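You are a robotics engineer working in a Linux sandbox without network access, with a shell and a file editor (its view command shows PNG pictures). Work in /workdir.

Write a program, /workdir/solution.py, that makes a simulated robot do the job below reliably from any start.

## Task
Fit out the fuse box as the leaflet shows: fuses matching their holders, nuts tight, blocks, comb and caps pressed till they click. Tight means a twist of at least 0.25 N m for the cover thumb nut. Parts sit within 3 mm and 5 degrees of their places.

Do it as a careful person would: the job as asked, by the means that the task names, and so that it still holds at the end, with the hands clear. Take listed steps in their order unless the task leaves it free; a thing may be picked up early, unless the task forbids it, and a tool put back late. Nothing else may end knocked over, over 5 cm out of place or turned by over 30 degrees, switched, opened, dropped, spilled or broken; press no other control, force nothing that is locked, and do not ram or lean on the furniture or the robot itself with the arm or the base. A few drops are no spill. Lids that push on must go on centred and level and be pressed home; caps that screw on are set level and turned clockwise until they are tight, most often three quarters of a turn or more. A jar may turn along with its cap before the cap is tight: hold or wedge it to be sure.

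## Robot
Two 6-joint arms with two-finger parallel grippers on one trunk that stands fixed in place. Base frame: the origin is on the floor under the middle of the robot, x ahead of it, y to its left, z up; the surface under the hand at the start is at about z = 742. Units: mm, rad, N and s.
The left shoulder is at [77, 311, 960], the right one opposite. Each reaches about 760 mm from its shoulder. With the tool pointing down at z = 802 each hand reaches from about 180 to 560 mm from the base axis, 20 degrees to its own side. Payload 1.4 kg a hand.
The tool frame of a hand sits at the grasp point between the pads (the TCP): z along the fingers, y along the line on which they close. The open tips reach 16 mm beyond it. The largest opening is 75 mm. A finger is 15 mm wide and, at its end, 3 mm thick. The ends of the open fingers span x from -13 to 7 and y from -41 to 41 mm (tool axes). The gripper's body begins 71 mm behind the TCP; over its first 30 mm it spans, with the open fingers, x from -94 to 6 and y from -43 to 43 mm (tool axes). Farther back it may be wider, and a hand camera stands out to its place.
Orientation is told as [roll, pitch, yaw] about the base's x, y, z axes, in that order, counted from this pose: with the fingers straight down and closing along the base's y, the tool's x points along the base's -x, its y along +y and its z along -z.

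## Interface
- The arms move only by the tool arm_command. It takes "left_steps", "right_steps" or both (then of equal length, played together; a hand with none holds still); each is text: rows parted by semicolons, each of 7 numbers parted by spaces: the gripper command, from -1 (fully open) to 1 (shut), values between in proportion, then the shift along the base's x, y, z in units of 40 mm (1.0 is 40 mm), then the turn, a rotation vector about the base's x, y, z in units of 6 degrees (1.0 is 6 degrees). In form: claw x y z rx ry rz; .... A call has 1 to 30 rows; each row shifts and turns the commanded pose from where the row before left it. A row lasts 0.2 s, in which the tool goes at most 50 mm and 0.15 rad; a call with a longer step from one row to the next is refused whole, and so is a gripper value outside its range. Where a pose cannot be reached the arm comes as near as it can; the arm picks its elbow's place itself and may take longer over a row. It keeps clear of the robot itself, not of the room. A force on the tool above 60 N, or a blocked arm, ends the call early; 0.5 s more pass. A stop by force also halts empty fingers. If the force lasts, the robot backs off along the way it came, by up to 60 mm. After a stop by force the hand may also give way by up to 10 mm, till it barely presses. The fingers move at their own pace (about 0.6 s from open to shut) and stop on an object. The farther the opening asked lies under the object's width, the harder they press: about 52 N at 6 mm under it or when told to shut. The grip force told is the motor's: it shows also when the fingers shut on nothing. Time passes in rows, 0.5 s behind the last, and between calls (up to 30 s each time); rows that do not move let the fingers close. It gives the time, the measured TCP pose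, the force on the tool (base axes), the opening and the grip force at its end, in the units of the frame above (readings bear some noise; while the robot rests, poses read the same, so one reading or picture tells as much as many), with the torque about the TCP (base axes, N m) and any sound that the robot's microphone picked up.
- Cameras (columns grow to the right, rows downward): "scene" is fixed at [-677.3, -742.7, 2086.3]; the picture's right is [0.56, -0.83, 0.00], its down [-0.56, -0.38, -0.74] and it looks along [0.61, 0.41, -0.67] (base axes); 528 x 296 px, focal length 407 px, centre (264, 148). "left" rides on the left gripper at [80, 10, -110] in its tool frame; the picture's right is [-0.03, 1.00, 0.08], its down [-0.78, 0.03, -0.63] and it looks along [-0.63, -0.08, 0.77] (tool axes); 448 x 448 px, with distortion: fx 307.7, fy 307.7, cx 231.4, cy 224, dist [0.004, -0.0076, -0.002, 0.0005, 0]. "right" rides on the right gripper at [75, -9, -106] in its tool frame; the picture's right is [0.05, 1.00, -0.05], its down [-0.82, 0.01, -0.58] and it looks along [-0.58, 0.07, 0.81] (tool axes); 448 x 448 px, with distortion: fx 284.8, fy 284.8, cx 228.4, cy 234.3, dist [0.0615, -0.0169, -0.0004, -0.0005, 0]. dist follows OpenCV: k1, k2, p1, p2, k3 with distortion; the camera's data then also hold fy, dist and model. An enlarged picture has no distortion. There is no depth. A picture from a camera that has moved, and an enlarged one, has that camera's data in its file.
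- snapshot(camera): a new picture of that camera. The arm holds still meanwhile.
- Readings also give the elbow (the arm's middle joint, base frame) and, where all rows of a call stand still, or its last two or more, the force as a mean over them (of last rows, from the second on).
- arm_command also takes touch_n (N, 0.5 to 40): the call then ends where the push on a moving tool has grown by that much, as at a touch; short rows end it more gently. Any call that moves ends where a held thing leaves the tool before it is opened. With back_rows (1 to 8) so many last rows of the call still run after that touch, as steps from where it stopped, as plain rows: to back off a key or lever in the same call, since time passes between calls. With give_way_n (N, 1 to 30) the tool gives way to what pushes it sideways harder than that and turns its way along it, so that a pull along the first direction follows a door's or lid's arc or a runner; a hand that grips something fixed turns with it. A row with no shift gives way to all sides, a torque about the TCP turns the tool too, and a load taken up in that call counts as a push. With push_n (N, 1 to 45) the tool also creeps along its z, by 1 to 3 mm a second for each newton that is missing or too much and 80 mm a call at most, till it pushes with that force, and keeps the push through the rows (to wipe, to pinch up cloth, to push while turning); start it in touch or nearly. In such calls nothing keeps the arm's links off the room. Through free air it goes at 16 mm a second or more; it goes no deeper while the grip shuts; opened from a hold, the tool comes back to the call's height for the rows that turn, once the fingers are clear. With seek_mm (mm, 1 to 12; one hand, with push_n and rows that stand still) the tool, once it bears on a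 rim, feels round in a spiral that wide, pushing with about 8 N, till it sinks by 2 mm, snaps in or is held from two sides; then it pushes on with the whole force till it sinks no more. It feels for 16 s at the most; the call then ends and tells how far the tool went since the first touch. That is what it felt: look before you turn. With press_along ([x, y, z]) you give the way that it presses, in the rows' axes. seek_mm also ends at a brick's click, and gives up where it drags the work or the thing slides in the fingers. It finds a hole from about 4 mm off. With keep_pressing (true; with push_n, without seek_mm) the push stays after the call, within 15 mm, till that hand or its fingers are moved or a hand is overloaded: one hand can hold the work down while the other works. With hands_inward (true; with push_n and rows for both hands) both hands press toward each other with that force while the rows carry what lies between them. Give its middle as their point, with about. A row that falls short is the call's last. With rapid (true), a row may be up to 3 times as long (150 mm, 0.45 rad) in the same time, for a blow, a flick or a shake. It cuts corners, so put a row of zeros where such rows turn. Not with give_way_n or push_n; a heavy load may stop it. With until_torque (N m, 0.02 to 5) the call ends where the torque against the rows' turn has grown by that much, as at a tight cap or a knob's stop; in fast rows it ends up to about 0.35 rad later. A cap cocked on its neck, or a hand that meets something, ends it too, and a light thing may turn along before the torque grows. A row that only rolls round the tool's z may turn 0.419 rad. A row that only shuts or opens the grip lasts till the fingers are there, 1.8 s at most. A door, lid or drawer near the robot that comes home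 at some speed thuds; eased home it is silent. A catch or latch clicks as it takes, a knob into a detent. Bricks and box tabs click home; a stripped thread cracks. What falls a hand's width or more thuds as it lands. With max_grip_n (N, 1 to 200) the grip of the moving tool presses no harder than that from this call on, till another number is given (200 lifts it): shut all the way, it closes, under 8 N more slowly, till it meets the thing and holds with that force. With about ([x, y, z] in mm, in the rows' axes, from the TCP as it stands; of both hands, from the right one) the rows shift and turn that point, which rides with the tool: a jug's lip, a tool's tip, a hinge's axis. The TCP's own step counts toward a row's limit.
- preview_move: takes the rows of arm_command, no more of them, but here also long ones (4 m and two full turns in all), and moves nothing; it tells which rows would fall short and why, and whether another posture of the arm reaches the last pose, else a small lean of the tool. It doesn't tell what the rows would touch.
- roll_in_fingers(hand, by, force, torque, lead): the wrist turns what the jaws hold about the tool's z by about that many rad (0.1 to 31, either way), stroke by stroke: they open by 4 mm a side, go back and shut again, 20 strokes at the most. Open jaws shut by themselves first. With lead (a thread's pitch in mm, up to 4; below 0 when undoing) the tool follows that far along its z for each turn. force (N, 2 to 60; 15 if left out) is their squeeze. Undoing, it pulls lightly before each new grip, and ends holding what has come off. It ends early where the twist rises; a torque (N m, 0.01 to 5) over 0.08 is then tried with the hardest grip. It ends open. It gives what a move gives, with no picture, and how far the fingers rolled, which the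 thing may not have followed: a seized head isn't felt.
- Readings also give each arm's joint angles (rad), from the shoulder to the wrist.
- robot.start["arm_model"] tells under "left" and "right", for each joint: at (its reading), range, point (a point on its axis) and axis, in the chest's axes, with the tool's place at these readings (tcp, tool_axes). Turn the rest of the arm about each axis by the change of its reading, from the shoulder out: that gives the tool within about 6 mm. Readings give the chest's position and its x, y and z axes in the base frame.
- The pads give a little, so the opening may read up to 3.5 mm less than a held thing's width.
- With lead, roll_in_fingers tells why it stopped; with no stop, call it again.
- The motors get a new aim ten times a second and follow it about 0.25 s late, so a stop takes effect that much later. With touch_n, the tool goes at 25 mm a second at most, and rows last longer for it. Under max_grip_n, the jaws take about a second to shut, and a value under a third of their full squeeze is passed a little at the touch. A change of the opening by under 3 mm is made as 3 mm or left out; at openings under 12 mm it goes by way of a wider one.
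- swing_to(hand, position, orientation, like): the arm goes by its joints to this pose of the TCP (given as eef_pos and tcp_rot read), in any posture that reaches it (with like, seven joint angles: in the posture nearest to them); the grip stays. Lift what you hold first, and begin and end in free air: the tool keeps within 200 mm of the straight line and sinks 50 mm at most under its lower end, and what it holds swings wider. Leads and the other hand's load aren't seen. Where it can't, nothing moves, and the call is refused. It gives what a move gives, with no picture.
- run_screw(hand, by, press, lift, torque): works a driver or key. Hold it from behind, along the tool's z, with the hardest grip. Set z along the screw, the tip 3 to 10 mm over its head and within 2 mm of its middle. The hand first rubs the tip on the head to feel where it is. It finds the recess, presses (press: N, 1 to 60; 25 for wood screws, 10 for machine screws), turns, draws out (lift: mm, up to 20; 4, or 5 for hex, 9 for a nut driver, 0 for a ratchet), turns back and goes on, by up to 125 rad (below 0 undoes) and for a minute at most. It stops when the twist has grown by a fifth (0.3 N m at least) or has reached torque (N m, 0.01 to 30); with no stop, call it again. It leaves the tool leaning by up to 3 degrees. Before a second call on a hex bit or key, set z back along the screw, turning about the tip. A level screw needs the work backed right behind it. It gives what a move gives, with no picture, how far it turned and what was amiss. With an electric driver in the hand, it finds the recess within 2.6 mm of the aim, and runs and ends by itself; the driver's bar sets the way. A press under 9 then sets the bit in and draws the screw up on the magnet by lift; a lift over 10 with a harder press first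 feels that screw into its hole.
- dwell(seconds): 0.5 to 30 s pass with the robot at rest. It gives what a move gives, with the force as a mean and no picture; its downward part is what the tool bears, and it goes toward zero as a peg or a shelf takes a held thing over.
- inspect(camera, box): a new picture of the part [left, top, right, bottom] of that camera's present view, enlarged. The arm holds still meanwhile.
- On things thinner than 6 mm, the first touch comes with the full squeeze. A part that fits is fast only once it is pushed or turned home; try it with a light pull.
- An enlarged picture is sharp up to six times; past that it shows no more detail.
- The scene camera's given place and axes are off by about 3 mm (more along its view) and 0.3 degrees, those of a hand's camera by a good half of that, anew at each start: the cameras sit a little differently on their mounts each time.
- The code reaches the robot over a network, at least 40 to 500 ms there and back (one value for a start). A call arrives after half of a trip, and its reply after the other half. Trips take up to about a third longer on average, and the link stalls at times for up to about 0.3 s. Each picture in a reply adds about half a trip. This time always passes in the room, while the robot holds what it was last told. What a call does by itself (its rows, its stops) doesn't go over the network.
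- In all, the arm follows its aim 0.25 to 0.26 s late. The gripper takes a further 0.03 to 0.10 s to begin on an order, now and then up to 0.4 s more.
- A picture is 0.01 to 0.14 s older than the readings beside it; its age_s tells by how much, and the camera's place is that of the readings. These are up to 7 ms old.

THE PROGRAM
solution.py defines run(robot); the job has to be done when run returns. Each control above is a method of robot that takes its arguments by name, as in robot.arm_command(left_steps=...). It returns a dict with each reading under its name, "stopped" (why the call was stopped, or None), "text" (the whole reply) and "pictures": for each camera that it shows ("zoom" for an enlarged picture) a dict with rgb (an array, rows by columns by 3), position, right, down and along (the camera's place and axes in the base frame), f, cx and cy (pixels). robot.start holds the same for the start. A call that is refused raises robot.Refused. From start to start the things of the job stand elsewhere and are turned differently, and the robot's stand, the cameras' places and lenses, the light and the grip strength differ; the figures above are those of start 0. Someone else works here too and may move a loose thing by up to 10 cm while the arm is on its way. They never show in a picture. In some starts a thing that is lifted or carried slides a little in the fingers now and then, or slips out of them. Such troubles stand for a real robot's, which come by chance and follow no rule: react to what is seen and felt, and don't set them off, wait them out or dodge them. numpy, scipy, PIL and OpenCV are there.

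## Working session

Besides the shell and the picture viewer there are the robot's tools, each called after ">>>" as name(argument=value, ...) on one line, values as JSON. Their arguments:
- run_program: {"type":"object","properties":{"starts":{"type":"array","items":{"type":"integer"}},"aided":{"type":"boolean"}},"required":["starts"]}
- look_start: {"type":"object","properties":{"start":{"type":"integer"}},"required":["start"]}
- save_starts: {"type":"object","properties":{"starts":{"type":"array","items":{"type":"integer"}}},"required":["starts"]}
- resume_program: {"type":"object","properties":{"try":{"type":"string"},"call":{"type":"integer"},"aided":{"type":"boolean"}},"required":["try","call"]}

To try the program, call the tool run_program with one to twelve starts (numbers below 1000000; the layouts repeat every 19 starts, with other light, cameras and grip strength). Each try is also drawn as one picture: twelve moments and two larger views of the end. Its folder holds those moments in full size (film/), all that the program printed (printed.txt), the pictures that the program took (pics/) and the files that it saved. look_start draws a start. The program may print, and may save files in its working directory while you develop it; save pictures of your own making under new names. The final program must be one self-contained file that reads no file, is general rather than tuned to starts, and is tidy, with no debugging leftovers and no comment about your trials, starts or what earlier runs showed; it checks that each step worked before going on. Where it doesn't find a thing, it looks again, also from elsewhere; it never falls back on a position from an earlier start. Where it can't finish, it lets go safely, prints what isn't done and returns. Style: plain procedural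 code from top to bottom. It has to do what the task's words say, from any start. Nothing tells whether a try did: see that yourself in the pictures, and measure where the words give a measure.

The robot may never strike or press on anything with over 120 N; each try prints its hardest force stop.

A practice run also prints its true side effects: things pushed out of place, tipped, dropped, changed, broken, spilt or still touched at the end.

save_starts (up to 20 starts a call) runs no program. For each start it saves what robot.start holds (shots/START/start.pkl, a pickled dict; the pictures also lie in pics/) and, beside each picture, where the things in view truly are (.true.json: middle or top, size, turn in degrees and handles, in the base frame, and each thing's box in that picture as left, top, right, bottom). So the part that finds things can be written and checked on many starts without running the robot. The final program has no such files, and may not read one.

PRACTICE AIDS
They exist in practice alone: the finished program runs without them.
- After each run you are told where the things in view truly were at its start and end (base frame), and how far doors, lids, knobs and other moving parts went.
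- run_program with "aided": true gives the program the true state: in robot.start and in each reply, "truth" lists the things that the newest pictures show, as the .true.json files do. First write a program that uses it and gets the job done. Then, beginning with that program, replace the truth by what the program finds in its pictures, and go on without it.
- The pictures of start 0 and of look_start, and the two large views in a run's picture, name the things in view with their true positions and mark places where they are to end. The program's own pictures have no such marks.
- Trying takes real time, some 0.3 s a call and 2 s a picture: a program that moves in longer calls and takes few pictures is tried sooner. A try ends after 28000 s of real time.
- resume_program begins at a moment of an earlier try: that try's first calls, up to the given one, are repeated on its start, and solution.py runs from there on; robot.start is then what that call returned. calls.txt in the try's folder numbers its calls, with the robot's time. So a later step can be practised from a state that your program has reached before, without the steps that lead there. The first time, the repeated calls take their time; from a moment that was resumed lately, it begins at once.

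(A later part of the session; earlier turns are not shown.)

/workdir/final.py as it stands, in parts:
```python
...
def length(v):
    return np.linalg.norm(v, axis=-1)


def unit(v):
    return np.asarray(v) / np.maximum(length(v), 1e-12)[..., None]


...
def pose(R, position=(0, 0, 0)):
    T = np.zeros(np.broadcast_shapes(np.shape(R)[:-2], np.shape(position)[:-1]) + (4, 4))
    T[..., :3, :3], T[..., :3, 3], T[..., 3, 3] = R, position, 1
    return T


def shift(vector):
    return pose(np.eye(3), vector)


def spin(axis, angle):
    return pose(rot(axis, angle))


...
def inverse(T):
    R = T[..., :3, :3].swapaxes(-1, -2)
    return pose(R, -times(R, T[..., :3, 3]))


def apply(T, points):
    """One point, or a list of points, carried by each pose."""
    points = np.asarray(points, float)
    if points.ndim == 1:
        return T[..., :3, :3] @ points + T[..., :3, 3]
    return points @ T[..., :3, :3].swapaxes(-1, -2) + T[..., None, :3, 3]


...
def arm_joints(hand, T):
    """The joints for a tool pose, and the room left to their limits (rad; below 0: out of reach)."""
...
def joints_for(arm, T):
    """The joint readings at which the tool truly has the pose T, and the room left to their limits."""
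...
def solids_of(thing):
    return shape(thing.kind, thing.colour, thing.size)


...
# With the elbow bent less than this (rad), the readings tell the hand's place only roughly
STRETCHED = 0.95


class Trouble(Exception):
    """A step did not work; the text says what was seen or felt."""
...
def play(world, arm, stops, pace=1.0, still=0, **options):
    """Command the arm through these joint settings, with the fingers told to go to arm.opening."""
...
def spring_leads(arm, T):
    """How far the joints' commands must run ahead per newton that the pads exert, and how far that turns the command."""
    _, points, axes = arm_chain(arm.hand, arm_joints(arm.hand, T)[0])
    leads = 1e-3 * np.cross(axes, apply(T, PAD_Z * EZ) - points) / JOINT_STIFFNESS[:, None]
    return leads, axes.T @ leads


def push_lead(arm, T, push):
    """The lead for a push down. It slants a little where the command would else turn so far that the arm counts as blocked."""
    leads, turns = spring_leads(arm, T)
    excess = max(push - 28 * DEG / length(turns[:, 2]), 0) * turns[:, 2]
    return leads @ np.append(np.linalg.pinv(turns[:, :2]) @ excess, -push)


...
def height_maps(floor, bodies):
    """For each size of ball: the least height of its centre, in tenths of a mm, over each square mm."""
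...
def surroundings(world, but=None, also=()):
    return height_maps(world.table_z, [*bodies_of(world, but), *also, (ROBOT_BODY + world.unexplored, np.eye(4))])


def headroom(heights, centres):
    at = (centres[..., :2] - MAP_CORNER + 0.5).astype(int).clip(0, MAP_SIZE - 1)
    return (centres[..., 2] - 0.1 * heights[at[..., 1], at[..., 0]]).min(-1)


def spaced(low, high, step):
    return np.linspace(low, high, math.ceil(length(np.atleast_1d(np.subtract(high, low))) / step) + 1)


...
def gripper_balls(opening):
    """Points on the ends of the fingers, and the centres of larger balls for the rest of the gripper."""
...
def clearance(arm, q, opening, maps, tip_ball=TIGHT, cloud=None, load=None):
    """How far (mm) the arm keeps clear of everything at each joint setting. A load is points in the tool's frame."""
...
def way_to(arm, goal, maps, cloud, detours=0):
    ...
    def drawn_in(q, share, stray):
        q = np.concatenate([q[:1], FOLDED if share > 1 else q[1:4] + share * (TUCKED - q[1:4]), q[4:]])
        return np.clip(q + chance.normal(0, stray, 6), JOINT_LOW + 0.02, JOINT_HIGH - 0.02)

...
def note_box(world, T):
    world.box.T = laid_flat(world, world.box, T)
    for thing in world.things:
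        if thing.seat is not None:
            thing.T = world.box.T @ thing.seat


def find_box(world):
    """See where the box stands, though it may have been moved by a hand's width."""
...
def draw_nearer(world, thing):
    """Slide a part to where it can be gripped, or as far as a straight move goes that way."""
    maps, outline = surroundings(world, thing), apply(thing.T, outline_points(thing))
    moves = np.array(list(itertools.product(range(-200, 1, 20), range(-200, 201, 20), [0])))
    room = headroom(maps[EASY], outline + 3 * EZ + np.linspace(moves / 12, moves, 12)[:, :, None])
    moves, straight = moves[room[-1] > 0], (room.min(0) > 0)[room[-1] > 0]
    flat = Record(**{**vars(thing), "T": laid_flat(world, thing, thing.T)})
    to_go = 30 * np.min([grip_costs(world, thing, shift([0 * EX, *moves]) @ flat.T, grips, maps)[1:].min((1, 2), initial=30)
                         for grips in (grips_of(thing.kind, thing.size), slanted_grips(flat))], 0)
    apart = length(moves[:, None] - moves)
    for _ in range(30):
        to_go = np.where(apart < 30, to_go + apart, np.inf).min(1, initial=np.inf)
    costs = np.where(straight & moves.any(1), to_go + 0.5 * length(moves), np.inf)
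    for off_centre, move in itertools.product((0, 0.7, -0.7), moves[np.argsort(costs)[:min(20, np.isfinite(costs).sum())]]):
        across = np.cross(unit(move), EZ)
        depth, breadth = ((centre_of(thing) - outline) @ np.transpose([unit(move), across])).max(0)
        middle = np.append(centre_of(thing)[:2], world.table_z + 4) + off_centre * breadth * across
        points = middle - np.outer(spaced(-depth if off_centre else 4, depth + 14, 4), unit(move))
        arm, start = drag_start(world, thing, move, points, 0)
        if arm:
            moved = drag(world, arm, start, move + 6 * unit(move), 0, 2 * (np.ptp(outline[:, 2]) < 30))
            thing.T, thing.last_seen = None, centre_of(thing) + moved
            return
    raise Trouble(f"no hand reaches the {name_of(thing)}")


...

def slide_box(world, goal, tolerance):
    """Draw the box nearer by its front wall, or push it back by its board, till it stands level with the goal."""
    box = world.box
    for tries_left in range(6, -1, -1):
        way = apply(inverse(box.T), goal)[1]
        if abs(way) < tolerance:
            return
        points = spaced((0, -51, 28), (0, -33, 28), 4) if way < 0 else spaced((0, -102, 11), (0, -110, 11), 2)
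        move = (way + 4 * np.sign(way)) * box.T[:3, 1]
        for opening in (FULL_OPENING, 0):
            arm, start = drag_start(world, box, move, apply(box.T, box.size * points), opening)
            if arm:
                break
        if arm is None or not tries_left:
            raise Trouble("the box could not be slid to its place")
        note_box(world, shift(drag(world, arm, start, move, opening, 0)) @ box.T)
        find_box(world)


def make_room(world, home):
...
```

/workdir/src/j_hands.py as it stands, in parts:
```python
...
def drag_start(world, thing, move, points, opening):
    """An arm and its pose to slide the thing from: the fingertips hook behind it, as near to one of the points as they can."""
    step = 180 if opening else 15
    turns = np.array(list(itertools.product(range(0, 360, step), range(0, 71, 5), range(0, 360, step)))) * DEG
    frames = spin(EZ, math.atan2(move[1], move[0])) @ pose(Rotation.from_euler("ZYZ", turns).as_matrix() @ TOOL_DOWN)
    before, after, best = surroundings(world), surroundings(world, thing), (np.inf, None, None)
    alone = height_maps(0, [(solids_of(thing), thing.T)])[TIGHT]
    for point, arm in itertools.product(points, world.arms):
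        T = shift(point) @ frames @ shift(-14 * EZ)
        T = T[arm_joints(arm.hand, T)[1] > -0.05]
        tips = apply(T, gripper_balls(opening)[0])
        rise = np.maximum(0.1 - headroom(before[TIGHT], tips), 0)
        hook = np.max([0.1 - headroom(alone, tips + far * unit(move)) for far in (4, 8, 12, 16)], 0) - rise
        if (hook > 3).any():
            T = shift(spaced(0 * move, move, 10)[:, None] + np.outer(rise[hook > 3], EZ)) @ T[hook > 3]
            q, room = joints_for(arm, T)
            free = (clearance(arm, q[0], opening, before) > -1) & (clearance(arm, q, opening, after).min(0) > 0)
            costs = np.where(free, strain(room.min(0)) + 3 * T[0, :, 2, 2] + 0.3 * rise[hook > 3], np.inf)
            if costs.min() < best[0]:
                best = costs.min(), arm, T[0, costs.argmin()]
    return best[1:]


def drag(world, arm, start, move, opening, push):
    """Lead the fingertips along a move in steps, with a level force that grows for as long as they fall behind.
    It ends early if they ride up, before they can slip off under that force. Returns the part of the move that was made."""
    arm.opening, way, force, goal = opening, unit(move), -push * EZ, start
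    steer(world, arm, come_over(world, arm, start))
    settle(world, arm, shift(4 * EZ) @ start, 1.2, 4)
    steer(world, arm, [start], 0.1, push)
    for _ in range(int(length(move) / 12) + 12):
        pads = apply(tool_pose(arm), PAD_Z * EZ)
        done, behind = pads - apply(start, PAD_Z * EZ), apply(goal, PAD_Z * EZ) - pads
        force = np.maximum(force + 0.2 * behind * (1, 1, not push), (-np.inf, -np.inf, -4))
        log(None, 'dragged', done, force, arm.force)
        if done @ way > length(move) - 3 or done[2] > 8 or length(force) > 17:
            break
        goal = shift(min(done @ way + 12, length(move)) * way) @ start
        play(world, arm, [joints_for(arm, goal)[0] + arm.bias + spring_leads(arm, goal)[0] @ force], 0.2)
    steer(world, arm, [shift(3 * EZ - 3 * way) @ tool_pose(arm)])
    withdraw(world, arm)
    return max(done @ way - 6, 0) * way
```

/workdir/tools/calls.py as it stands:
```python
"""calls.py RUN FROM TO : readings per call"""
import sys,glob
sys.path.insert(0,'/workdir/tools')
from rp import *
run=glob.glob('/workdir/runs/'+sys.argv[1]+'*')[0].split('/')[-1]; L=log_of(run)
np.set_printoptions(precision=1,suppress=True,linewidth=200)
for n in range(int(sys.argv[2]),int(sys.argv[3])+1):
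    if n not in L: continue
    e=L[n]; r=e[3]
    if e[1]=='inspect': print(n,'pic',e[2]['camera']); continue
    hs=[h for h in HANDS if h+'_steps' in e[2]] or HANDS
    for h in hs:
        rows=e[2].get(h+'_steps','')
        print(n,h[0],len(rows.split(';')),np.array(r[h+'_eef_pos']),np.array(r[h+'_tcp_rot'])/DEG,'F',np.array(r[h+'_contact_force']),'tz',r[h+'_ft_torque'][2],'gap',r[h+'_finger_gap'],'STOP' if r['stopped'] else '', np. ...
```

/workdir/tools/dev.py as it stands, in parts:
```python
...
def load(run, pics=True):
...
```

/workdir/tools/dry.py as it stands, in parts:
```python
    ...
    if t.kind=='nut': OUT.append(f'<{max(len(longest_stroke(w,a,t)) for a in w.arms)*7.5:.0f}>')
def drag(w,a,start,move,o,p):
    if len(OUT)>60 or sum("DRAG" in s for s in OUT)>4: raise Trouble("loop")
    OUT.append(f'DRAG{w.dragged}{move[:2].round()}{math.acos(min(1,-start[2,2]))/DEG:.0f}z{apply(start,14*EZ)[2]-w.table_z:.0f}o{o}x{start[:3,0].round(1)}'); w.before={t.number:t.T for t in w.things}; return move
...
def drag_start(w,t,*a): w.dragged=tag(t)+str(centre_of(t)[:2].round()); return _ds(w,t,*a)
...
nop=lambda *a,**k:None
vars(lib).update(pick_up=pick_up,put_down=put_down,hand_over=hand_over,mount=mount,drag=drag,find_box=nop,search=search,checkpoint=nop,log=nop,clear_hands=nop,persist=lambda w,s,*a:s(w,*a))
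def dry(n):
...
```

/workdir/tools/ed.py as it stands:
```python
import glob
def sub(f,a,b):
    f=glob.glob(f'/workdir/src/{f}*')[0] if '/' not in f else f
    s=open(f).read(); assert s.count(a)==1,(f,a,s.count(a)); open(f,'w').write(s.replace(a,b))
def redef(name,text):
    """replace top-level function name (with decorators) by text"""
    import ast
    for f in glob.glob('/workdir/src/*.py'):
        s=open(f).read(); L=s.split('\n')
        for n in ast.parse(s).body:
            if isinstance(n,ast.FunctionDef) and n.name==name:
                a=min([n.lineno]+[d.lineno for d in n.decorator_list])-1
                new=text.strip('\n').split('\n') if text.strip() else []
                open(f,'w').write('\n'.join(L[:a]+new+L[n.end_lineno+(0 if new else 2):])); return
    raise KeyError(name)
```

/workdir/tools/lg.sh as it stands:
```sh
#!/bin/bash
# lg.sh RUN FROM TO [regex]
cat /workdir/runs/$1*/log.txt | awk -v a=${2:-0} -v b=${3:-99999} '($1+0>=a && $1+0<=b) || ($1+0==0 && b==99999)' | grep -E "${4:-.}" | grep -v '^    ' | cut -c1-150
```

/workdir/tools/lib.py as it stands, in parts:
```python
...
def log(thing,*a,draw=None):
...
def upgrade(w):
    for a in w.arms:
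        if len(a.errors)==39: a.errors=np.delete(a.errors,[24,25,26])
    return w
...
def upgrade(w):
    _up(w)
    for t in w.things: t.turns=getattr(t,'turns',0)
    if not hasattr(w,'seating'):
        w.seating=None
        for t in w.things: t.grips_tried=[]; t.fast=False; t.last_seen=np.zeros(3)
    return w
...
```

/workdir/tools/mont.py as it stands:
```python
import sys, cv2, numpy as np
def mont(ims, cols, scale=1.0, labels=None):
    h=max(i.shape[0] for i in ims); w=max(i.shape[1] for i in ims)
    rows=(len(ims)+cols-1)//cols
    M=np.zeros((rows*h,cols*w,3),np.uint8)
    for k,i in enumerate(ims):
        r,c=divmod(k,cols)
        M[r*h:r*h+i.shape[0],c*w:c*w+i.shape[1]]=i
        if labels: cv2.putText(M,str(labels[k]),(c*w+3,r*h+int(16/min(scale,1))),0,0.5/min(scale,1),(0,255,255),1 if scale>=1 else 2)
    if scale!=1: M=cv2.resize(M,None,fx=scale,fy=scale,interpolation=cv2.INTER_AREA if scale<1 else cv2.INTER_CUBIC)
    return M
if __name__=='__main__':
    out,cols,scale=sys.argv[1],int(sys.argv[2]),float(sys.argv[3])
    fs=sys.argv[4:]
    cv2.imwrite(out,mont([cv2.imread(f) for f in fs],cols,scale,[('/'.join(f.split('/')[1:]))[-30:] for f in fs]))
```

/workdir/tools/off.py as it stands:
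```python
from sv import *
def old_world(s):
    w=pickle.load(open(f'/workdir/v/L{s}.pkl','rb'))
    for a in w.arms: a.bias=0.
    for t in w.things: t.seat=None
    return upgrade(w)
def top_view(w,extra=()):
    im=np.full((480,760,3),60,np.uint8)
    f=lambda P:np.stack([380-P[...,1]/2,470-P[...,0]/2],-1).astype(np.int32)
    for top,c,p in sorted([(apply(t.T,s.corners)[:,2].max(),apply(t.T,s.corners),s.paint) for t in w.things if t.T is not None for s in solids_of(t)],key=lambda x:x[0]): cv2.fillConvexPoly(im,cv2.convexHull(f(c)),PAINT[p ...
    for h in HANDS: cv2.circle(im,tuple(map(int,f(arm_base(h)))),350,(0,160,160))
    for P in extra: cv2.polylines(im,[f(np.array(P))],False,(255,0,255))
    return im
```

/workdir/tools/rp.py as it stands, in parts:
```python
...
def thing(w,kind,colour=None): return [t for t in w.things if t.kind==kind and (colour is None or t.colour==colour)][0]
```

```bash
cd /workdir && ls runs/049_start381/ck*.pkl runs/049_start398/ck*.pkl | sed 's/.*start//' | tr '\n' ' ' | grep -o '3[0-9]*/ck1[6-9][0-9][0-9].pkl' | tr '\n' ' '; cat > /tmp/t1.py <<'E'
import sys; sys.path[:0]=['/workdir/tools']
from off import *
import lib
for f in ('381/ck1841','398/ck1657'):
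  w=world=upgrade(pickle.load(open(f'/workdir/runs/049_start{f}.pkl','rb'))); box=thing=w.box
  way = apply(inverse(box.T), w.home[:3,3])[1]
  move = (way + 4 * np.sign(way)) * box.T[:3, 1]
  for opening,step in ((75,180),(0,15)):
    turns = np.array(list(itertools.product(range(0, 360, step), range(0, 71, 5), range(0, 360, step)))) * DEG
    frames = spin(EZ, math.atan2(move[1], move[0])) @ pose(Rotation.from_euler("ZYZ", turns).as_matrix() @ TOOL_DOWN)
    before, after, best = surroundings(world), surroundings(world, thing), (np.inf, None, None)
    alone = height_maps(0, [(solids_of(thing), thing.T)])[TIGHT]
    for point in apply(box.T,box.size*np.array([(0,-104,11),(70,-104,11),(-70,-104,11)])):
      for arm in w.arms:
        T = shift(point) @ frames @ shift(-14 * EZ)
        T = T[arm_joints(arm.hand, T)[1] > -0.05]
        tips = apply(T, gripper_balls(opening)[0])
        rise = np.maximum(0.1 - headroom(before[TIGHT], tips), 0)
        hook = np.max([0.1 - headroom(alone, tips + far * unit(move)) for far in (4, 8, 12, 16)], 0) - rise
        T = shift(spaced(0 * move, move, 10)[:, None] + np.outer(rise[hook>3], EZ)) @ T[hook>3]
        q, room = joints_for(arm, T)
        free = (clearance(arm, q[0], opening, before) > -1) & (clearance(arm, q, opening, after).min(0) > 0)&(room.min(0)>.05)
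        if not free.any(): continue
        F=np.array([28*DEG/length(spring_leads(arm,t)[1]@unit(move)) for t in T[0,free]]); k=F.argmax()
        print(f,opening,point[:2].round(),arm.hand,free.sum(),F.min().round(1),F.max().round(1),T[0,free][k][:3,2].round(2),T[0,free][k][:3,0].round(2))
E
python3 /tmp/t1.py
```

```text
381/ck1631.pkl 381/ck1677.pkl 381/ck1726.pkl 381/ck1792.pkl 381/ck1841.pkl 398/ck1657.pkl 381/ck1841 75 [343.  82.] left 1 18.4 18.4 [ 0.5   0.01 -0.87] [-0.87 -0.01 -0.5 ]
381/ck1841 75 [343.  82.] right 1 20.8 20.8 [ 0.5   0.01 -0.87] [-0.87 -0.01 -0.5 ]
381/ck1841 75 [344.   6.] left 2 19.8 20.7 [ 0.57  0.01 -0.82] [-0.82 -0.01 -0.57]
381/ck1841 75 [344.   6.] right 1 19.8 19.8 [ 0.5   0.01 -0.87] [-0.87 -0.01 -0.5 ]
381/ck1841 75 [342. 157.] left 1 16.9 16.9 [ 0.5   0.01 -0.87] [-0.87 -0.01 -0.5 ]
381/ck1841 75 [342. 157.] right 1 21.6 21.6 [ 0.5   0.01 -0.87] [-0.87 -0.01 -0.5 ]
381/ck1841 0 [343.  82.] left 903 15.3 32.0 [ 0.45  0.46 -0.77] [0.11 0.82 0.56]
381/ck1841 0 [343.  82.] right 562 17.5 32.6 [ 0.62 -0.16 -0.77] [-0.25 -0.97 -0.  ]
381/ck1841 0 [344.   6.] left 948 16.5 33.2 [ 0.49  0.51 -0.71] [-0.37  0.86  0.35]
381/ck1841 0 [344.   6.] right 1144 15.9 34.4 [ 0.62 -0.35 -0.71] [-0.31 -0.93  0.18]
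381/ck1841 0 [342. 157.] left 1101 14.2 29.7 [ 0.45  0.46 -0.77] [0.11 0.82 0.56]
381/ck1841 0 [342. 157.] right 243 18.3 28.0 [ 0.48  0.13 -0.87] [ 0.27 -0.96 -0.  ]
398/ck1657 75 [357. -90.] left 6 18.9 22.9 [ 0.71 -0.05 -0.71] [-0.71  0.05 -0.71]
398/ck1657 75 [357. -90.] right 5 17.4 20.5 [ 0.64 -0.05 -0.77] [-0.76  0.06 -0.64]
398/ck1657 75 [ 352. -157.] left 2 21.5 22.4 [ 0.64 -0.05 -0.77] [-0.76  0.06 -0.64]
398/ck1657 75 [ 352. -157.] right 3 16.6 17.9 [ 0.57 -0.04 -0.82] [-0.82  0.06 -0.57]
398/ck1657 75 [362. -23.] left 5 18.4 22.0 [ 0.71 -0.05 -0.71] [-0.71  0.05 -0.71]
398/ck1657 75 [362. -23.] right 5 19.1 23.2 [ 0.71 -0.05 -0.71] [-0.71  0.05 -0.71]
398/ck1657 0 [357. -90.] left 533 16.7 31.3 [ 0.63  0.12 -0.77] [-0.19  0.98  0.  ]
398/ck1657 0 [357. -90.] right 1061 15.3 36.1 [ 0.63 -0.43 -0.64] [-0.41 -0.89  0.2 ]
398/ck1657 0 [ 352. -157.] left 250 17.6 27.4 [ 0.54 -0.19 -0.82] [ 0.12  0.98 -0.15]
398/ck1657 0 [ 352. -157.] right 1164 14.4 38.1 [ 0.68 -0.46 -0.57] [-0.42 -0.88  0.21]
398/ck1657 0 [362. -23.] left 1102 15.7 35.6 [ 0.64  0.31 -0.71] [-0.06  0.93  0.35]
398/ck1657 0 [362. -23.] right 1113 16.3 40.8 [ 0.68 -0.46 -0.57] [-0.42 -0.88  0.21]
```

```bash
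cd /workdir && python3 - <<'E'
import sys; sys.path[:0]=['tools']
from ed import *
sub('f','''STRETCHED = 0.95
''','''STRETCHED = 0.95
# A command that is turned farther than this from the tool's pose makes the arm count as blocked
MOST_LEAD = 28 * DEG
''')
sub('f','''np.cross(axes, apply(T, PAD_Z * EZ) - points) / JOINT_STIFFNESS[:, None]
    return leads, axes.T @ leads''','''np.cross(axes, apply(T, [PAD_Z * EZ]) - points) / JOINT_STIFFNESS[:, None]
    return leads, axes.swapaxes(-1, -2) @ leads''')
sub('f','''It slants a little where the command would else turn so far that the arm counts as blocked."""''','''It slants a little where the command would else turn too far."""''')
sub('f','push - 28 * DEG / length','push - MOST_LEAD / length')
sub('j','''as near to one of the points as they can."""''','''as near to one of the points as they can.
    Shut fingers push the box in the pose in which the wrist yields least."""''')
sub('j','''            if costs.min() < best[0]:
''','''            if thing is world.box and not opening:
                costs += 150 * length(spring_leads(arm, T[0])[1] @ unit(move))
            if costs.min() < best[0]:
''')
sub('j','''        if done @ way > length(move) - 3 or done[2] > 8 or length(force) > 17:
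            break
        goal = shift(min(done @ way + 12, length(move)) * way) @ start
        play(world, arm, [joints_for(arm, goal)[0] + arm.bias + spring_leads(arm, goal)[0] @ force], 0.2)
''','''        goal = shift(min(done @ way + 12, length(move)) * way) @ start
        leads, turns = spring_leads(arm, goal)
        if done @ way > length(move) - 3 or done[2] > 8 or length(force) > most or length(turns @ force) > MOST_LEAD:
            break
        play(world, arm, [joints_for(arm, goal)[0] + arm.bias + leads @ force], 0.2)
''')
sub('j','def drag(world, arm, start, move, opening, push):','def drag(world, arm, start, move, opening, push, most):')
sub('j','for _ in range(int(length(move) / 12) + 12):','for _ in range(int(length(move) / 12 + 0.6 * most)):')
sub('l','0, 2 * (np.ptp(outline[:, 2]) < 30))','0, 2 * (np.ptp(outline[:, 2]) < 30), 20)')
redef('slide_box','''
def slide_box(world, goal, tolerance):
    """Draw the box nearer by its front wall, or push it back with shut fingers, till it stands level with the goal."""
    box = world.box
    for tries_left in range(8, -1, -1):
        way = apply(inverse(box.T), goal)[1]
        if abs(way) < tolerance:
            return
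        opening, near, far, height = (FULL_OPENING, -51, -33, 28) if way < 0 else (0, -70, -78, 30)
        points = apply(box.T, box.size * spaced((0, near, height), (0, far, height), 4))
        move = (way + 4 * np.sign(way)) * box.T[:3, 1]
        arm, start = drag_start(world, box, move, points, opening)
        log(box, 'SLIDE', way, opening, arm and (arm.hand, start[:3, 2], start[:3, 0]))
        if arm is None or not tries_left:
            break
        note_box(world, shift(drag(world, arm, start, move, opening, 0, 30)) @ box.T)
        find_box(world)
    print(f"The box could not be slid the last {abs(way):.0f} mm.")
''')
E
sed -i 's/def drag(w,a,start,move,o,p):/def drag(w,a,start,move,o,p,m):/; s/search=search,/search=search,print=nop,/' tools/dry.py
cat > /tmp/t1.py <<'E'
import sys; sys.path[:0]=['/workdir/tools']
from off import *
import lib,glob
def drag(w,a,start,move,o,p,m):
    print(w.size.round(2),move[:2].round(),a.hand,start[:3,2].round(2),start[:3,0].round(2),(apply(inverse(w.box.T)@start,14*EZ)).round(),(28*DEG/length(spring_leads(a,np.array([start,shift(move)@start]))[1]@unit(move))).round()); return move
nop=lambda *a,**k:None
vars(lib).update(drag=drag,find_box=nop,log=nop)
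for r in sorted(glob.glob('/workdir/runs/049_*')):
  f=max(glob.glob(r+'/ck*.pkl'),key=lambda f:int(f.split('ck')[-1][:-4])); print(f[-14:],end=' ')
  w=upgrade(pickle.load(open(f,'rb'))); slide_box(w,w.home[:3,3],30)
E
time python3 /tmp/t1.py
```

```text
381/ck1841.pkl Traceback (most recent call last):
  File "/tmp/t1.py", line 10, in <module>
    w=upgrade(pickle.load(open(f,'rb'))); slide_box(w,w.home[:3,3],30)
                                          ~~~~~~~~~^^^^^^^^^^^^^^^^^^^
  File "/workdir/src/l_job.py", line 117, in slide_box
    note_box(world, shift(drag(world, arm, start, move, opening, 0, 30)) @ box.T)
                          ~~~~^^^^^^^^^^^^^^^^^^^^^^^^^^^^^^^^^^^^^^^^^
  File "/tmp/t1.py", line 5, in drag
    print(w.size.round(2),move[:2].round(),a.hand,start[:3,2].round(2),start[:3,0].round(2),(apply(inverse(w.box.T)@start,14*EZ)).round(),(28*DEG/length(spring_leads(a,np.array([start,shift(move)@start]))[1]@unit(move))).round()); return move
          ^^^^^^^^^^^^
AttributeError: 'float' object has no attribute 'round'

real	0m3.147s
user	0m2.907s
sys	0m0.427s
```

```bash
cd /workdir && tools/lg.sh 049_start381 1125 1165 | cut -c1-130 | grep -v " step " | tail -22; echo; tools/lg.sh 049_start390 625 660 | tail -12; echo; python3 tools/calls.py 049_start398 1375 1378 2>&1 | cut -c1-420; tools/lg.sh 049_start398 1370 1400
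```

```text
1129 nut lowered [1.1 1.3 11.5] [-0.6 0.6 4.1] 
1129 nut MISS T? 
1136 nut peck [0.0 1.2 0.0] (5, 1.3) T? 
1141 nut lowered [1.1 0.6 11.8] [-0.1 -0.2 3.5] 
1141 nut MISS T? 
1146 nut peck [-1.1 -0.6 0.0] (4, 0.3) T? 
1152 nut lowered [-1.7 -1.7 6.9] [-2.0 1.7 7.5] 
1157 nut measure .73 [-0.3 0.0 1.5 0.3] .32 [-1.3 -4.7 0.0 -3.2 3.0 -1.8] #132
1157 nut SEATED? .32 [-1.0 -4.1 0.3] [-0.7 1.9 -2.3] 
1160 nut measure .68 [-0.4 -0.8 1.0 -0.7] .21 [2.1 -0.3 -0.0 -8.6 6.4 -1.8] #133
1160 nut SEATED? .21 [2.0 -0.4 0.4] [-6.9 7.1 -0.4] 
1163 nut measure .70 [0.2 -0.8 1.6 0.6] .37 [-3.6 -4.5 0.0 -10.7 0.5 -0.0] #134
1163 nut SEATED? .37 [-4.5 -4.1 -0.2] [-9.1 -1.6 0.2] 
1163  TROUBLE the nut is not on its seat @ fit_part deliver mount 

626 comb offered .66 [0.1 1.3 -0.1 -1.1 1.7 -1.2] #78
635 comb closed 8.6 9.0 [0.0 -0.3 -0.1 -1.0 -0.2 0.1] 
639 comb in hand .91 [-0.6 1.3 -0.3 0.4 -0.4 0.8] #79
642 comb measure .76 [-5.6 5.1 -10.2 -0.6] .89 [0.0 0.1 0.1 0.1 0.0 -0.3] #80
642  TROUBLE that is out of the right arm's reach @ fit_part deliver mount steer 
648 comb in hand .92 [0.1 0.9 0.0 -0.2 0.1 -0.4] #81
655 comb examine .94 [289 -459 756] [0.2 0.8 -1.0] .58 flat #82
660 box found .73 [-0.1 1.0 0.4 0.2] #83
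660 comb LEG right .70 seat 5.0 9.0 [289 -459] 

1375 pic right
1376 r 30 [ 641.9 -110.  1330.3] [106.  -64.1 -96.8] F [-0.1 -0.2 -2.1] tz 0.02 gap 44.4  
1377 l 1 [ 177.   593.8 1088.2] [ -0.4 -25.7  68.8] F [0.9 0.7 1.9] tz 0.04 gap 74.7  
1377 r 1 [ 637.3 -111.7 1340. ] [108.4 -63.5 -99. ] F [ 0.4  0.1 -2.2] tz 0.05 gap 44.4  
1378 l 1 [ 177.   593.8 1088.2] [ -0.4 -25.7  68.8] F [1.  1.5 1.3] tz 0.01 gap 74.7  
1378 r 1 [ 638.8 -111.3 1337. ] [107.6 -63.7 -98.3] F [-0.3  0.7 -1.2] tz -0.01 gap 44.4  
1370  step [0.3 -0.3 1.3] .00 
1370 gfuse lowered [0.3 -0.3 1.3] [-3.8 -1.3 0.2] 
1375 gfuse measure .77 [-0.0 -0.7 0.7 0.6] .97 [0.4 -1.2 -0.0 0.0 -0.3 2.0] #158
1375 gfuse SEATED? .97 [-0.2 -1.6 0.0] [-0.0 -0.6 1.5] 
1375 gfuse DONE T[0.2 -1.1 0.6]0 
1375 yfuse LEG right 3.2 table 50.0 9.6 [672 -24.8] 
1376  >> right hand out of reach, approached as far as the arm can: row 21 (row 21: the arm is stretched; short by 13.0 mm and 0.052 rad) 
1377  TROUBLE the arm did not get there @ fit_part deliver pick_up come_over travel play 
1379  RESYNC right [-0.1 1.3 0.4 5.4 3.2 6.0] 
1384 box found .61 [-0.0 0.0 -0.7 0.2] #159
1384 yfuse LEG right 3.2 table 50.0 9.6 [672 -24.8] 
1388 yfuse examine .89 [672 -24.9 747] [-0.8 1.4 -0.5] .79 flat #160
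1393 yfuse again .99 .83 [0.4 -1.3 -0.5] #161
1395 yfuse closed 8.5 9.6 [-0.0 -0.1 0.1 -1.1 0.2 -0.9] 
1397 yfuse in hand .60 [0.2 0.0 -0.1 -0.0 -0.1 0.3] #162
1400 yfuse in hand .80 [0.2 0.1 -0.2 -0.3 0.3 0.5] #163
```

```bash
cd /workdir && sed -i 's/w.size.round(2)/round(w.size,2)/' /tmp/t1.py && python3 /tmp/t1.py; tools/lg.sh 049_start381 1085 1128 | cut -c1-150 | grep -v " step " | tail -14; tools/lg.sh 049_start381 1164 1330 | cut -c1-130 | grep -v " step " | head -24; python3 tools/fm.py 250 049_381:130,131,132,133,134; grep -n "JOINT_LOW" src/a_kin.py | head -2
```

```text
381/ck1841.pkl 1.07 [83.  1.] right [ 0.62 -0.16 -0.77] [ 0.52 -0.65  0.56] [ -0. -79.  32.] [37. 34.]
388/ck1885.pkl 0.94 [ 86. -31.] right [ 0.58 -0.4  -0.71] [ 0.58 -0.4   0.71] [  0. -74.  28.] [49. 44.]
390/ck1512.pkl 0.93 [66. -5.] right [ 0.67 -0.24 -0.71] [ 0.41 -0.68  0.61] [  0. -65.  28.] [42. 37.]
391/ck2125.pkl 0.94 [72.  4.] left [ 0.59  0.38 -0.71] [0.43 0.59 0.68] [  0. -73.  28.] [42. 39.]
392/ck1668.pkl 1.02 [81.  2.] left [ 0.6   0.37 -0.71] [0.45 0.58 0.68] [  0. -80.  31.] [41. 38.]
393/ck1584.pkl 0.97 [54. -1.] right [ 0.68 -0.19 -0.71] [ 0.45 -0.65  0.61] [ -0. -76.  29.] [42. 39.]
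394/ck1634.pkl 1.01 [58. -4.] right [ 0.72 -0.25 -0.64] [ 0.36 -0.65  0.66] [ -0. -70.  30.] [47. 42.]
395/ck1809.pkl 1.01 [61.  1.] right [ 0.74 -0.18 -0.64] [ 0.42 -0.62  0.66] [ -0. -79.  30.] [46. 42.]
396/ck1549.pkl 0.96 [62. 14.] left [ 0.63  0.33 -0.71] [0.31 0.73 0.61] [  0. -75.  29.] [45. 40.]
397/ck1942.pkl 0.94 [115. -31.] right [ 0.61 -0.36 -0.71] [ 0.28 -0.74  0.61] [ -0. -73.  28.] [46. 38.]
398/ck1657.pkl 0.96 [99. -7.] right [ 0.58 -0.4  -0.71] [ 0.42 -0.6   0.68] [  0. -75.  29.] [38. 33.]
408/ck1814.pkl 1.05 [130.   7.] left [ 0.67  0.22 -0.71] [0.26 0.83 0.5 ] [  0. -78.  31.] [41. 34.]
1086 nut examine .73 [668 212 739] [-0.8 -2.0 1.0] .36 flat #125
1090 nut again 1.1 .79 [-0.0 1.6 -0.4] #126
1095 nut closed 25.2 26.4 [0.0 0.2 0.0 1.0 -0.1 0.5] 
1097 nut in hand .96 [0.2 0.6 -0.1 1.8 -0.1 -2.6] #127
1100 nut measure .75 [0.9 0.5 -1.9 0.3] .94 [0.6 -0.4 -0.0 1.0 0.2 -0.3] #128
1106 nut measure .69 .73 [-0.3 0.1 -0.4 -0.0] [-0.1 1.0 -0.1 -1.6] .60 [-0.5 0.1 0.0 1.0 -0.2 -0.4] #129
1106 nut off [-0.0 -0.5 0.8 0.5 -1.9 24.0] (0, 1.8) T? 
1114 nut measure .65 .74 [-0.7 -1.9 0.2 -0.2] [0.0 -0.2 0.1 -1.8] .61 [-0.4 -0.3 0.0 1.3 -0.2 -0.4] #130
1114 nut off [0.2 -1.3 0.3 0.5 -1.9 17.5] (4, 0.7) T? 
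1119 nut measure .66 .72 [-0.5 -1.5 0.8 -0.1] [0.2 0.0 -0.4 -1.9] .56 [0.2 0.2 -0.0 -1.0 0.1 0.3] #131
1119 nut off [-0.3 1.0 -0.3 -0.9 0.7 19.0] (1, 0.7) T? 
1124 nut peck [0.0 0.0 0.0] (5, 0.3) T? 
1170 box found .58 [-0.5 2.4 -2.6 0.0] #135
1174 nut measure .73 [-0.0 -0.8 3.2 -1.3] .20 [3.6 6.8 -0.0 -2.0 -2.4 1.8] #136
1174 nut SEATED? .20 [3.1 6.8 -0.0] [-2.3 -3.5 3.4] 
1177 nut measure .69 [-0.0 0.4 -0.9 -1.1] .08 [-0.6 -0.2 -0.0 -2.3 -1.7 -2.2] #137
1177 nut SEATED? .08 [-0.6 -0.0 0.0] [-2.5 -0.4 1.0] 
1180 nut measure .64 [0.2 0.8 0.2 -0.0] .13 [0.6 0.3 0.0 1.7 -0.2 -1.7] #138
1180 nut SEATED? .13 [0.7 0.4 -0.2] [0.2 -0.4 -0.1] 
1186 nut examine .03 [467 -53 744] [-3.4 0.7 -0.1] .00 flat #139
1188 nut examine .30 [416 -49 744] [-4.4 2.5 -0.1] .00 flat #140
1190 nut examine .00 [452 -217 739] [0.0 -2.1 -0.0] .00 flat #141
1197 nut examine .06 [558 31 744] [0.9 6.6 -0.0] .00 flat #142
1200 nut examine .03 [467 -53 744] [-2.9 1.0 -0.1] .00 flat #143
1202 nut examine .00 [452 -217 739] [0.0 -0.1 -0.0] .00 flat #144
1208 nut examine .07 [410 -56 739] [0.5 -1.0 -0.0] .00 flat #145
1210 nut examine .04 [529 -53 739] [-0.2 -1.7 -0.0] .00 flat #146
1212 nut examine .12 [539 -49 739] [1.9 2.4 0.0] .01 flat #147
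1214 nut examine .03 [442 -58 744] [-4.1 -1.7 -0.1] .00 flat #148
1216 nut examine .01 [412 -51 739] [-1.0 -0.6 -0.0] .00 flat #149
1222 nut examine .19 [458 -237 739] [-1.0 -13.6 -0.2] .01 flat #150
1224 nut examine .09 [465 -43 744] [-0.5 0.7 0.0] .00 flat #151
1226 nut examine .10 [452 -233 744] [5.5 1.4 0.1] .00 flat #152
1228 nut examine .21 [458 -237 739] [-1.6 -13.7 -0.2] .02 flat #153
1230 nut examine .74 [445 -0.5 825] [-2.2 -1.3 4.8] .32 free #154
1230 nut LEG left 8.8 table 32.9 26.4 [442 -1.8] 
93:JOINT_LOW = np.array([-2.5, -1.535, 0.24, -1.535, -1.535, -2.059])
148:    room = np.minimum(q - JOINT_LOW, JOINT_HIGH - q)
```

View /tmp/a.png

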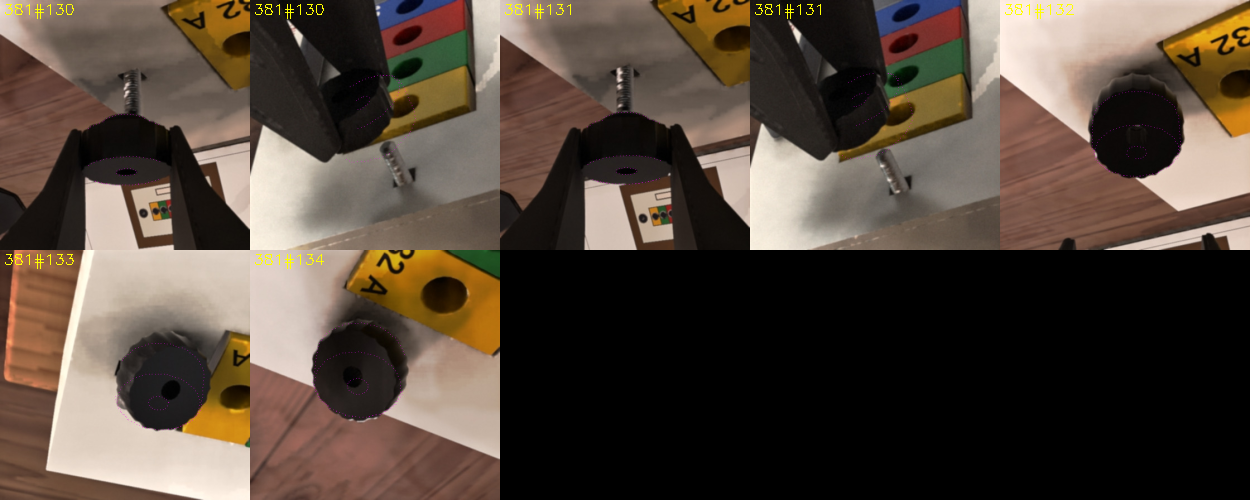

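```bash
cd /workdir && python3 - <<'E'
import sys; sys.path[:0]=['tools']
from ed import *
sub('g','JOINT_LOW + 0.02, JOINT_HIGH - 0.02)','JOINT_LOW + 0.02 + stray, JOINT_HIGH - 0.02)')
E
cat tools/dev_solution.py; echo "049_start381/ck1841.pkl" > ck.txt
```

```text
import sys,os; sys.path[:0]=['/workdir/tools']
from sv import *
from dev import Rec
import lib,traceback
def run(robot):
    cv2.setNumThreads(1); LOG[0]=open('log.txt','w'); PICS[0]=0; robot=ROBOT[0]=Rec(robot); lib.print=lambda *a,**k:k and print(*a,**k)
    ck=open('/workdir/ck.txt').read().split(); script=ck[1:] and open('/workdir/tools/'+ck[1]).read()
    try:
        if robot.start['time']==0: lib.run(robot)
        else:
            w=upgrade(pickle.load(open('/workdir/runs/'+ck[0],'rb'))); w.robot=robot; robot.n=w.n; log(None,'resumed',*[(arm_joints(a.hand,read_pose(robot.start,a.hand))[0]-a.q)*1000 for a in w.arms])
            if script: exec(script,{**vars(lib),**globals(),'w':w})
            else: do_job(w); clear_hands(w)
    except BaseException as e:
        traceback.print_exc(file=LOG[0]); LOG[0].flush(); print(repr(e)[:80])
    print(robot.n,lib.NT[0])
```

>>> resume_program(try="049_start381", call=1841, aided=true)

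```text
start 381: the program ran to its end; ended at 2839 s after 34 calls; force stops 2, the hardest at 60 N; side effects: none; picture: runs/050_start381/film.png
truly, at the start (base frame, mm): blue cartridge fuse middle [575.0, 505.0, 754.0], turned 88.0 degrees; red cartridge fuse middle [351.0, 164.0, 754.0], turned 94.0 degrees; green cartridge fuse middle [373.0, 309.0, 754.0], turned 36.0 degrees; yellow cartridge fuse middle [528.0, 420.0, 754.0], turned -110.0 degrees; fuse box cover middle [543.0, -196.0, 758.0], turned -77.0 degrees; blue fuse holder middle [460.0, 473.0, 745.0], turned -92.0 degrees; fuse cap middle [457.0, -249.0, 745.0], turned 135.0 degrees; red fuse holder middle [437.0, 368.0, 745.0], turned 96.0 degrees; fuse cap middle [382.0, 184.0, 745.0], turned 81.0 degrees; green fuse holder middle [268.0, 365.0, 745.0], turned 174.0 degrees; yellow fuse holder middle [614.0, 569.0, 745.0], turned -79.0 degrees; fuse cap middle [379.0, -44.0, 745.0], turned -69.0 degrees; isolator block middle [488.0, 274.0, 767.0], turned -108.0 degrees; busbar comb middle [731.0, 316.0, 739.0], turned 59.0 degrees; cover thumb nut middle [363.0, -252.0, 741.0], turned -57.0 degrees; cover thumb nut middle [666.0, 212.0, 741.0], turned -96.0 degrees
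truly, at the end (base frame, mm): blue cartridge fuse middle [535.0, 102.0, 812.0], turned 66.0 degrees; red cartridge fuse middle [535.0, 79.0, 812.0], turned -39.0 degrees; green cartridge fuse middle [536.0, 56.0, 812.0], turned -67.0 degrees; yellow cartridge fuse middle [535.0, 32.0, 812.0], turned -140.0 degrees; fuse box cover middle [537.0, 86.0, 806.0], turned -89.0 degrees; blue fuse holder middle [535.0, 102.0, 789.0], turned -89.0 degrees; fuse cap middle [535.0, 79.0, 829.0], turned -32.0 degrees; red fuse holder middle [535.0, 79.0, 789.0], turned -89.0 degrees; fuse cap middle [536.0, 55.0, 829.0], turned 49.0 degrees; green fuse holder middle [536.0, 55.0, 789.0], turned -89.0 degrees; fuse cap middle [536.0, 32.0, 829.0], turned 16.0 degrees; yellow fuse holder middle [536.0, 32.0, 789.0], turned -89.0 degrees; fuse cap middle [535.0, 103.0, 829.0], turned 29.0 degrees; isolator block middle [535.0, 134.0, 794.0], turned -89.0 degrees; busbar comb middle [575.0, 83.0, 797.0], turned -90.0 degrees; cover thumb nut middle [534.0, 178.0, 823.0], turned 15.0 degrees
1875 0
```

```bash
cd /workdir && echo - > ck.txt; tools/lg.sh 050_start381 | cut -c1-110; tools/lg.sh 049_start381 572 610 | grep -v " step " | cut -c1-130;  python3 tools/calls.py 049_start381 576 586 | cut -c1-150
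```

```text
1841  resumed [-0.3 -1.2 2.5 -1.3 0.1 0.2] [0.2 1.1 -3.2 2.0 -0.1 -1.2] 
1841 box SLIDE 79.0 0 ('right', array([ 0.62, -0.16, -0.77]), array([ 0.52, -0.65,  0.56])) 
1849  dragged [-1.5 -0.4 -0.9] [0.3 0.1 0.2] [0.9 2.7 -1.7] 
1850  dragged [8.8 -0.6 1.5] [0.6 0.2 -0.1] [-1.2 -1.2 1.2] 
1851  dragged [9.6 0.7 -4.3] [2.9 0.1 0.7] [-3.6 3.0 0.4] 
1852  dragged [10.2 0.3 -3.6] [5.2 0.1 1.5] [-6.5 -1.6 -0.8] 
1853  dragged [11.0 -0.3 -3.1] [7.4 0.2 2.1] [-8.8 -1.5 -0.8] 
1854  dragged [11.9 -0.4 -2.8] [9.6 0.4 2.6] [-11.1 -1.2 -1.7] 
1855  dragged [12.3 -1.2 -2.7] [11.9 0.7 3.2] [-15.0 -9.0 0.4] 
1856  dragged [13.4 -1.6 -1.8] [14.1 1.0 3.5] [-15.4 -1.7 -2.2] 
1857  dragged [28.1 4.5 6.2] [13.6 0.2 2.3] [-12.9 1.0 -0.7] 
1858  dragged [40 6.5 7.4] [13.6 -1.0 0.8] [-17.4 -6.9 1.0] 
1859  dragged [41 5.8 7.6] [15.8 -2.1 -0.7] [-23.1 -6.7 2.4] 
1860  dragged [42 5.4 7.2] [18.1 -3.0 -2.2] [-23.5 -5.4 6.4] 
1861  dragged [78 -25.7 -0.0] [13.3 2.2 -2.2] [-13.2 -4.9 2.0] 
1862  dragged [79 -21.3 -3.0] [14.0 6.7 -1.6] [-16.0 -8.1 3.8] 
1863  dragged [80 -19.9 -1.8] [14.6 10.8 -1.2] [-14.2 -5.7 2.8] 
1864  dragged [93 56 20.6] [12.5 -0.3 -4.0] [-8.4 1.5 -0.7] 
1870 box found .60 [-0.2 0.1 -7.3 -0.2] #1
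574 rhold lowered [0.6 -1.0 4.7] [-0.8 0.1 4.0] 
576  press 10 [0.8 -0.8 -2.1] [-0.5 0.3 7.1] 46.8 
577  press 18 [1.0 -1.1 -4.7] [-1.9 1.2 13.9] 46.8 
578  press 26 [1.1 -1.5 -7.3] [1.3 -0.9 22.6] 46.8 
579  press 34 [0.8 -3.4 -11.0] [-0.5 0.3 28.5] 46.8 
580  >> heard: snap stopped in row 3 (left hand): the force on the tool passed its limit at 60 N (the readings are from after the 
581  TROUBLE stopped in row 3 (left hand): the force on the tool passed its limit at 60 N (the readings are from after the stop); 
588  RESYNC left [-1.4 0.3 -0.6 -4.0 -4.9 -10.7] 
593 box found .67 [-0.3 1.6 -2.0 -0.1] #72
594 rhold DONE T? 
594 ghold LEG left 4.3 table 5.0 47.2 [268 365] 
598 ghold examine .89 [268 365 743] [0.9 0.8 0.2] .84 flat #73
605 ghold closed 46.8 47.2 [-0.1 0.2 -0.0 0.4 -0.4 0.7] 
607 ghold in hand .94 [-1.8 37 -1.0 -8.8 -0.4 -2.0] #74
576 l 5 [450.7  62.4 818.8] [  4.5  -2.9 -87.6] F [-1.   0.6  6.9] tz 0.05 gap 46.8  
577 l 5 [450.4  62.1 816.2] [  4.3  -3.  -87.5] F [-0.7  0.6 14.3] tz 0.03 gap 46.8  
578 l 5 [450.   62.  813.7] [  4.4  -3.2 -87.5] F [ 0.6 -0.6 22.2] tz 0.06 gap 46.8  
579 l 5 [448.1  62.3 809.7] [  3.8  -2.9 -87.5] F [-1.4  1.1 28.4] tz 0.04 gap 46.8  
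580 l 5 [451.9  63.2 813.9] [  4.4  -2.8 -87.5] F [ 3.1 -2.7  5.4] tz 0.0 gap 46.8 STOP 
581 l 1 [452.  63. 814.] [  4.4  -3.  -87.5] F [ 2.  -1.2  5. ] tz 0.02 gap 46.8  
581 r 1 [ 176.  -593.2 1086.5] [  0.1 -25.  -68.1] F [0.3 1.  0.4] tz 0.0 gap 75.0  
582 l 1 [452.  63. 814.] [  4.4  -3.  -87.5] F [ 1.2 -2.1  4.6] tz -0.03 gap 46.8  
582 r 1 [ 176.  -593.2 1086.5] [  0.1 -25.  -68.1] F [0.  0.  0.3] tz 0.02 gap 75.0  
583 l 1 [452.  63. 814.] [  4.4  -3.  -87.5] F [ 1.5 -1.3  3.6] tz 0.01 gap 46.8  
583 r 1 [ 176.  -593.2 1086.5] [  0.1 -25.  -68.1] F [ 0.1 -0.1 -0.7] tz -0.01 gap 75.0  
584 l 1 [452.  63. 814.] [  4.4  -3.  -87.5] F [ 1.3 -1.5  5.1] tz 0.01 gap 46.8  
585 l 1 [452.  63. 814.] [  4.4  -3.  -87.5] F [ 1.6 -1.4  4.1] tz 0.0 gap 46.8  
586 l 2 [451.8  63.  809.4] [  4.4  -2.8 -87.5] F [ 1.6 -2.4  3.2] tz 0.01 gap 54.6  
```

```bash
cd /workdir && python3 - <<'E'
import sys; sys.path[:0]=['tools']
from ed import *
sub('j','''        force = np.maximum(force + 0.2 * behind * (1, 1, not push), (-np.inf, -np.inf, -4))
''','''        force = force + 0.2 * behind * (1, 1, not push)
        forward = force @ way * way
        force = forward + np.clip(force - forward, (-1, -1, -4), 1)
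''')
E
python3 tools/build.py | head -1; python3 tools/dry.py $(cat v/cks3.txt) 2>&1 | awk '{printf "%s:%s ",$1,/!!/?"FAIL":(gsub(/DRAGbox/,"")) }'; cp -r src src_051; cat ck.txt
```

```text
lines 2315 undefined {'trouble'} unused set() long 0
228:2 229:2 230:2 231:2 232:2 233:2 234:2 236:2 240:2 282:2 245:2 256:2 273:2 276:2 277:2 279:2 280:2 281:2 246:2 -
```

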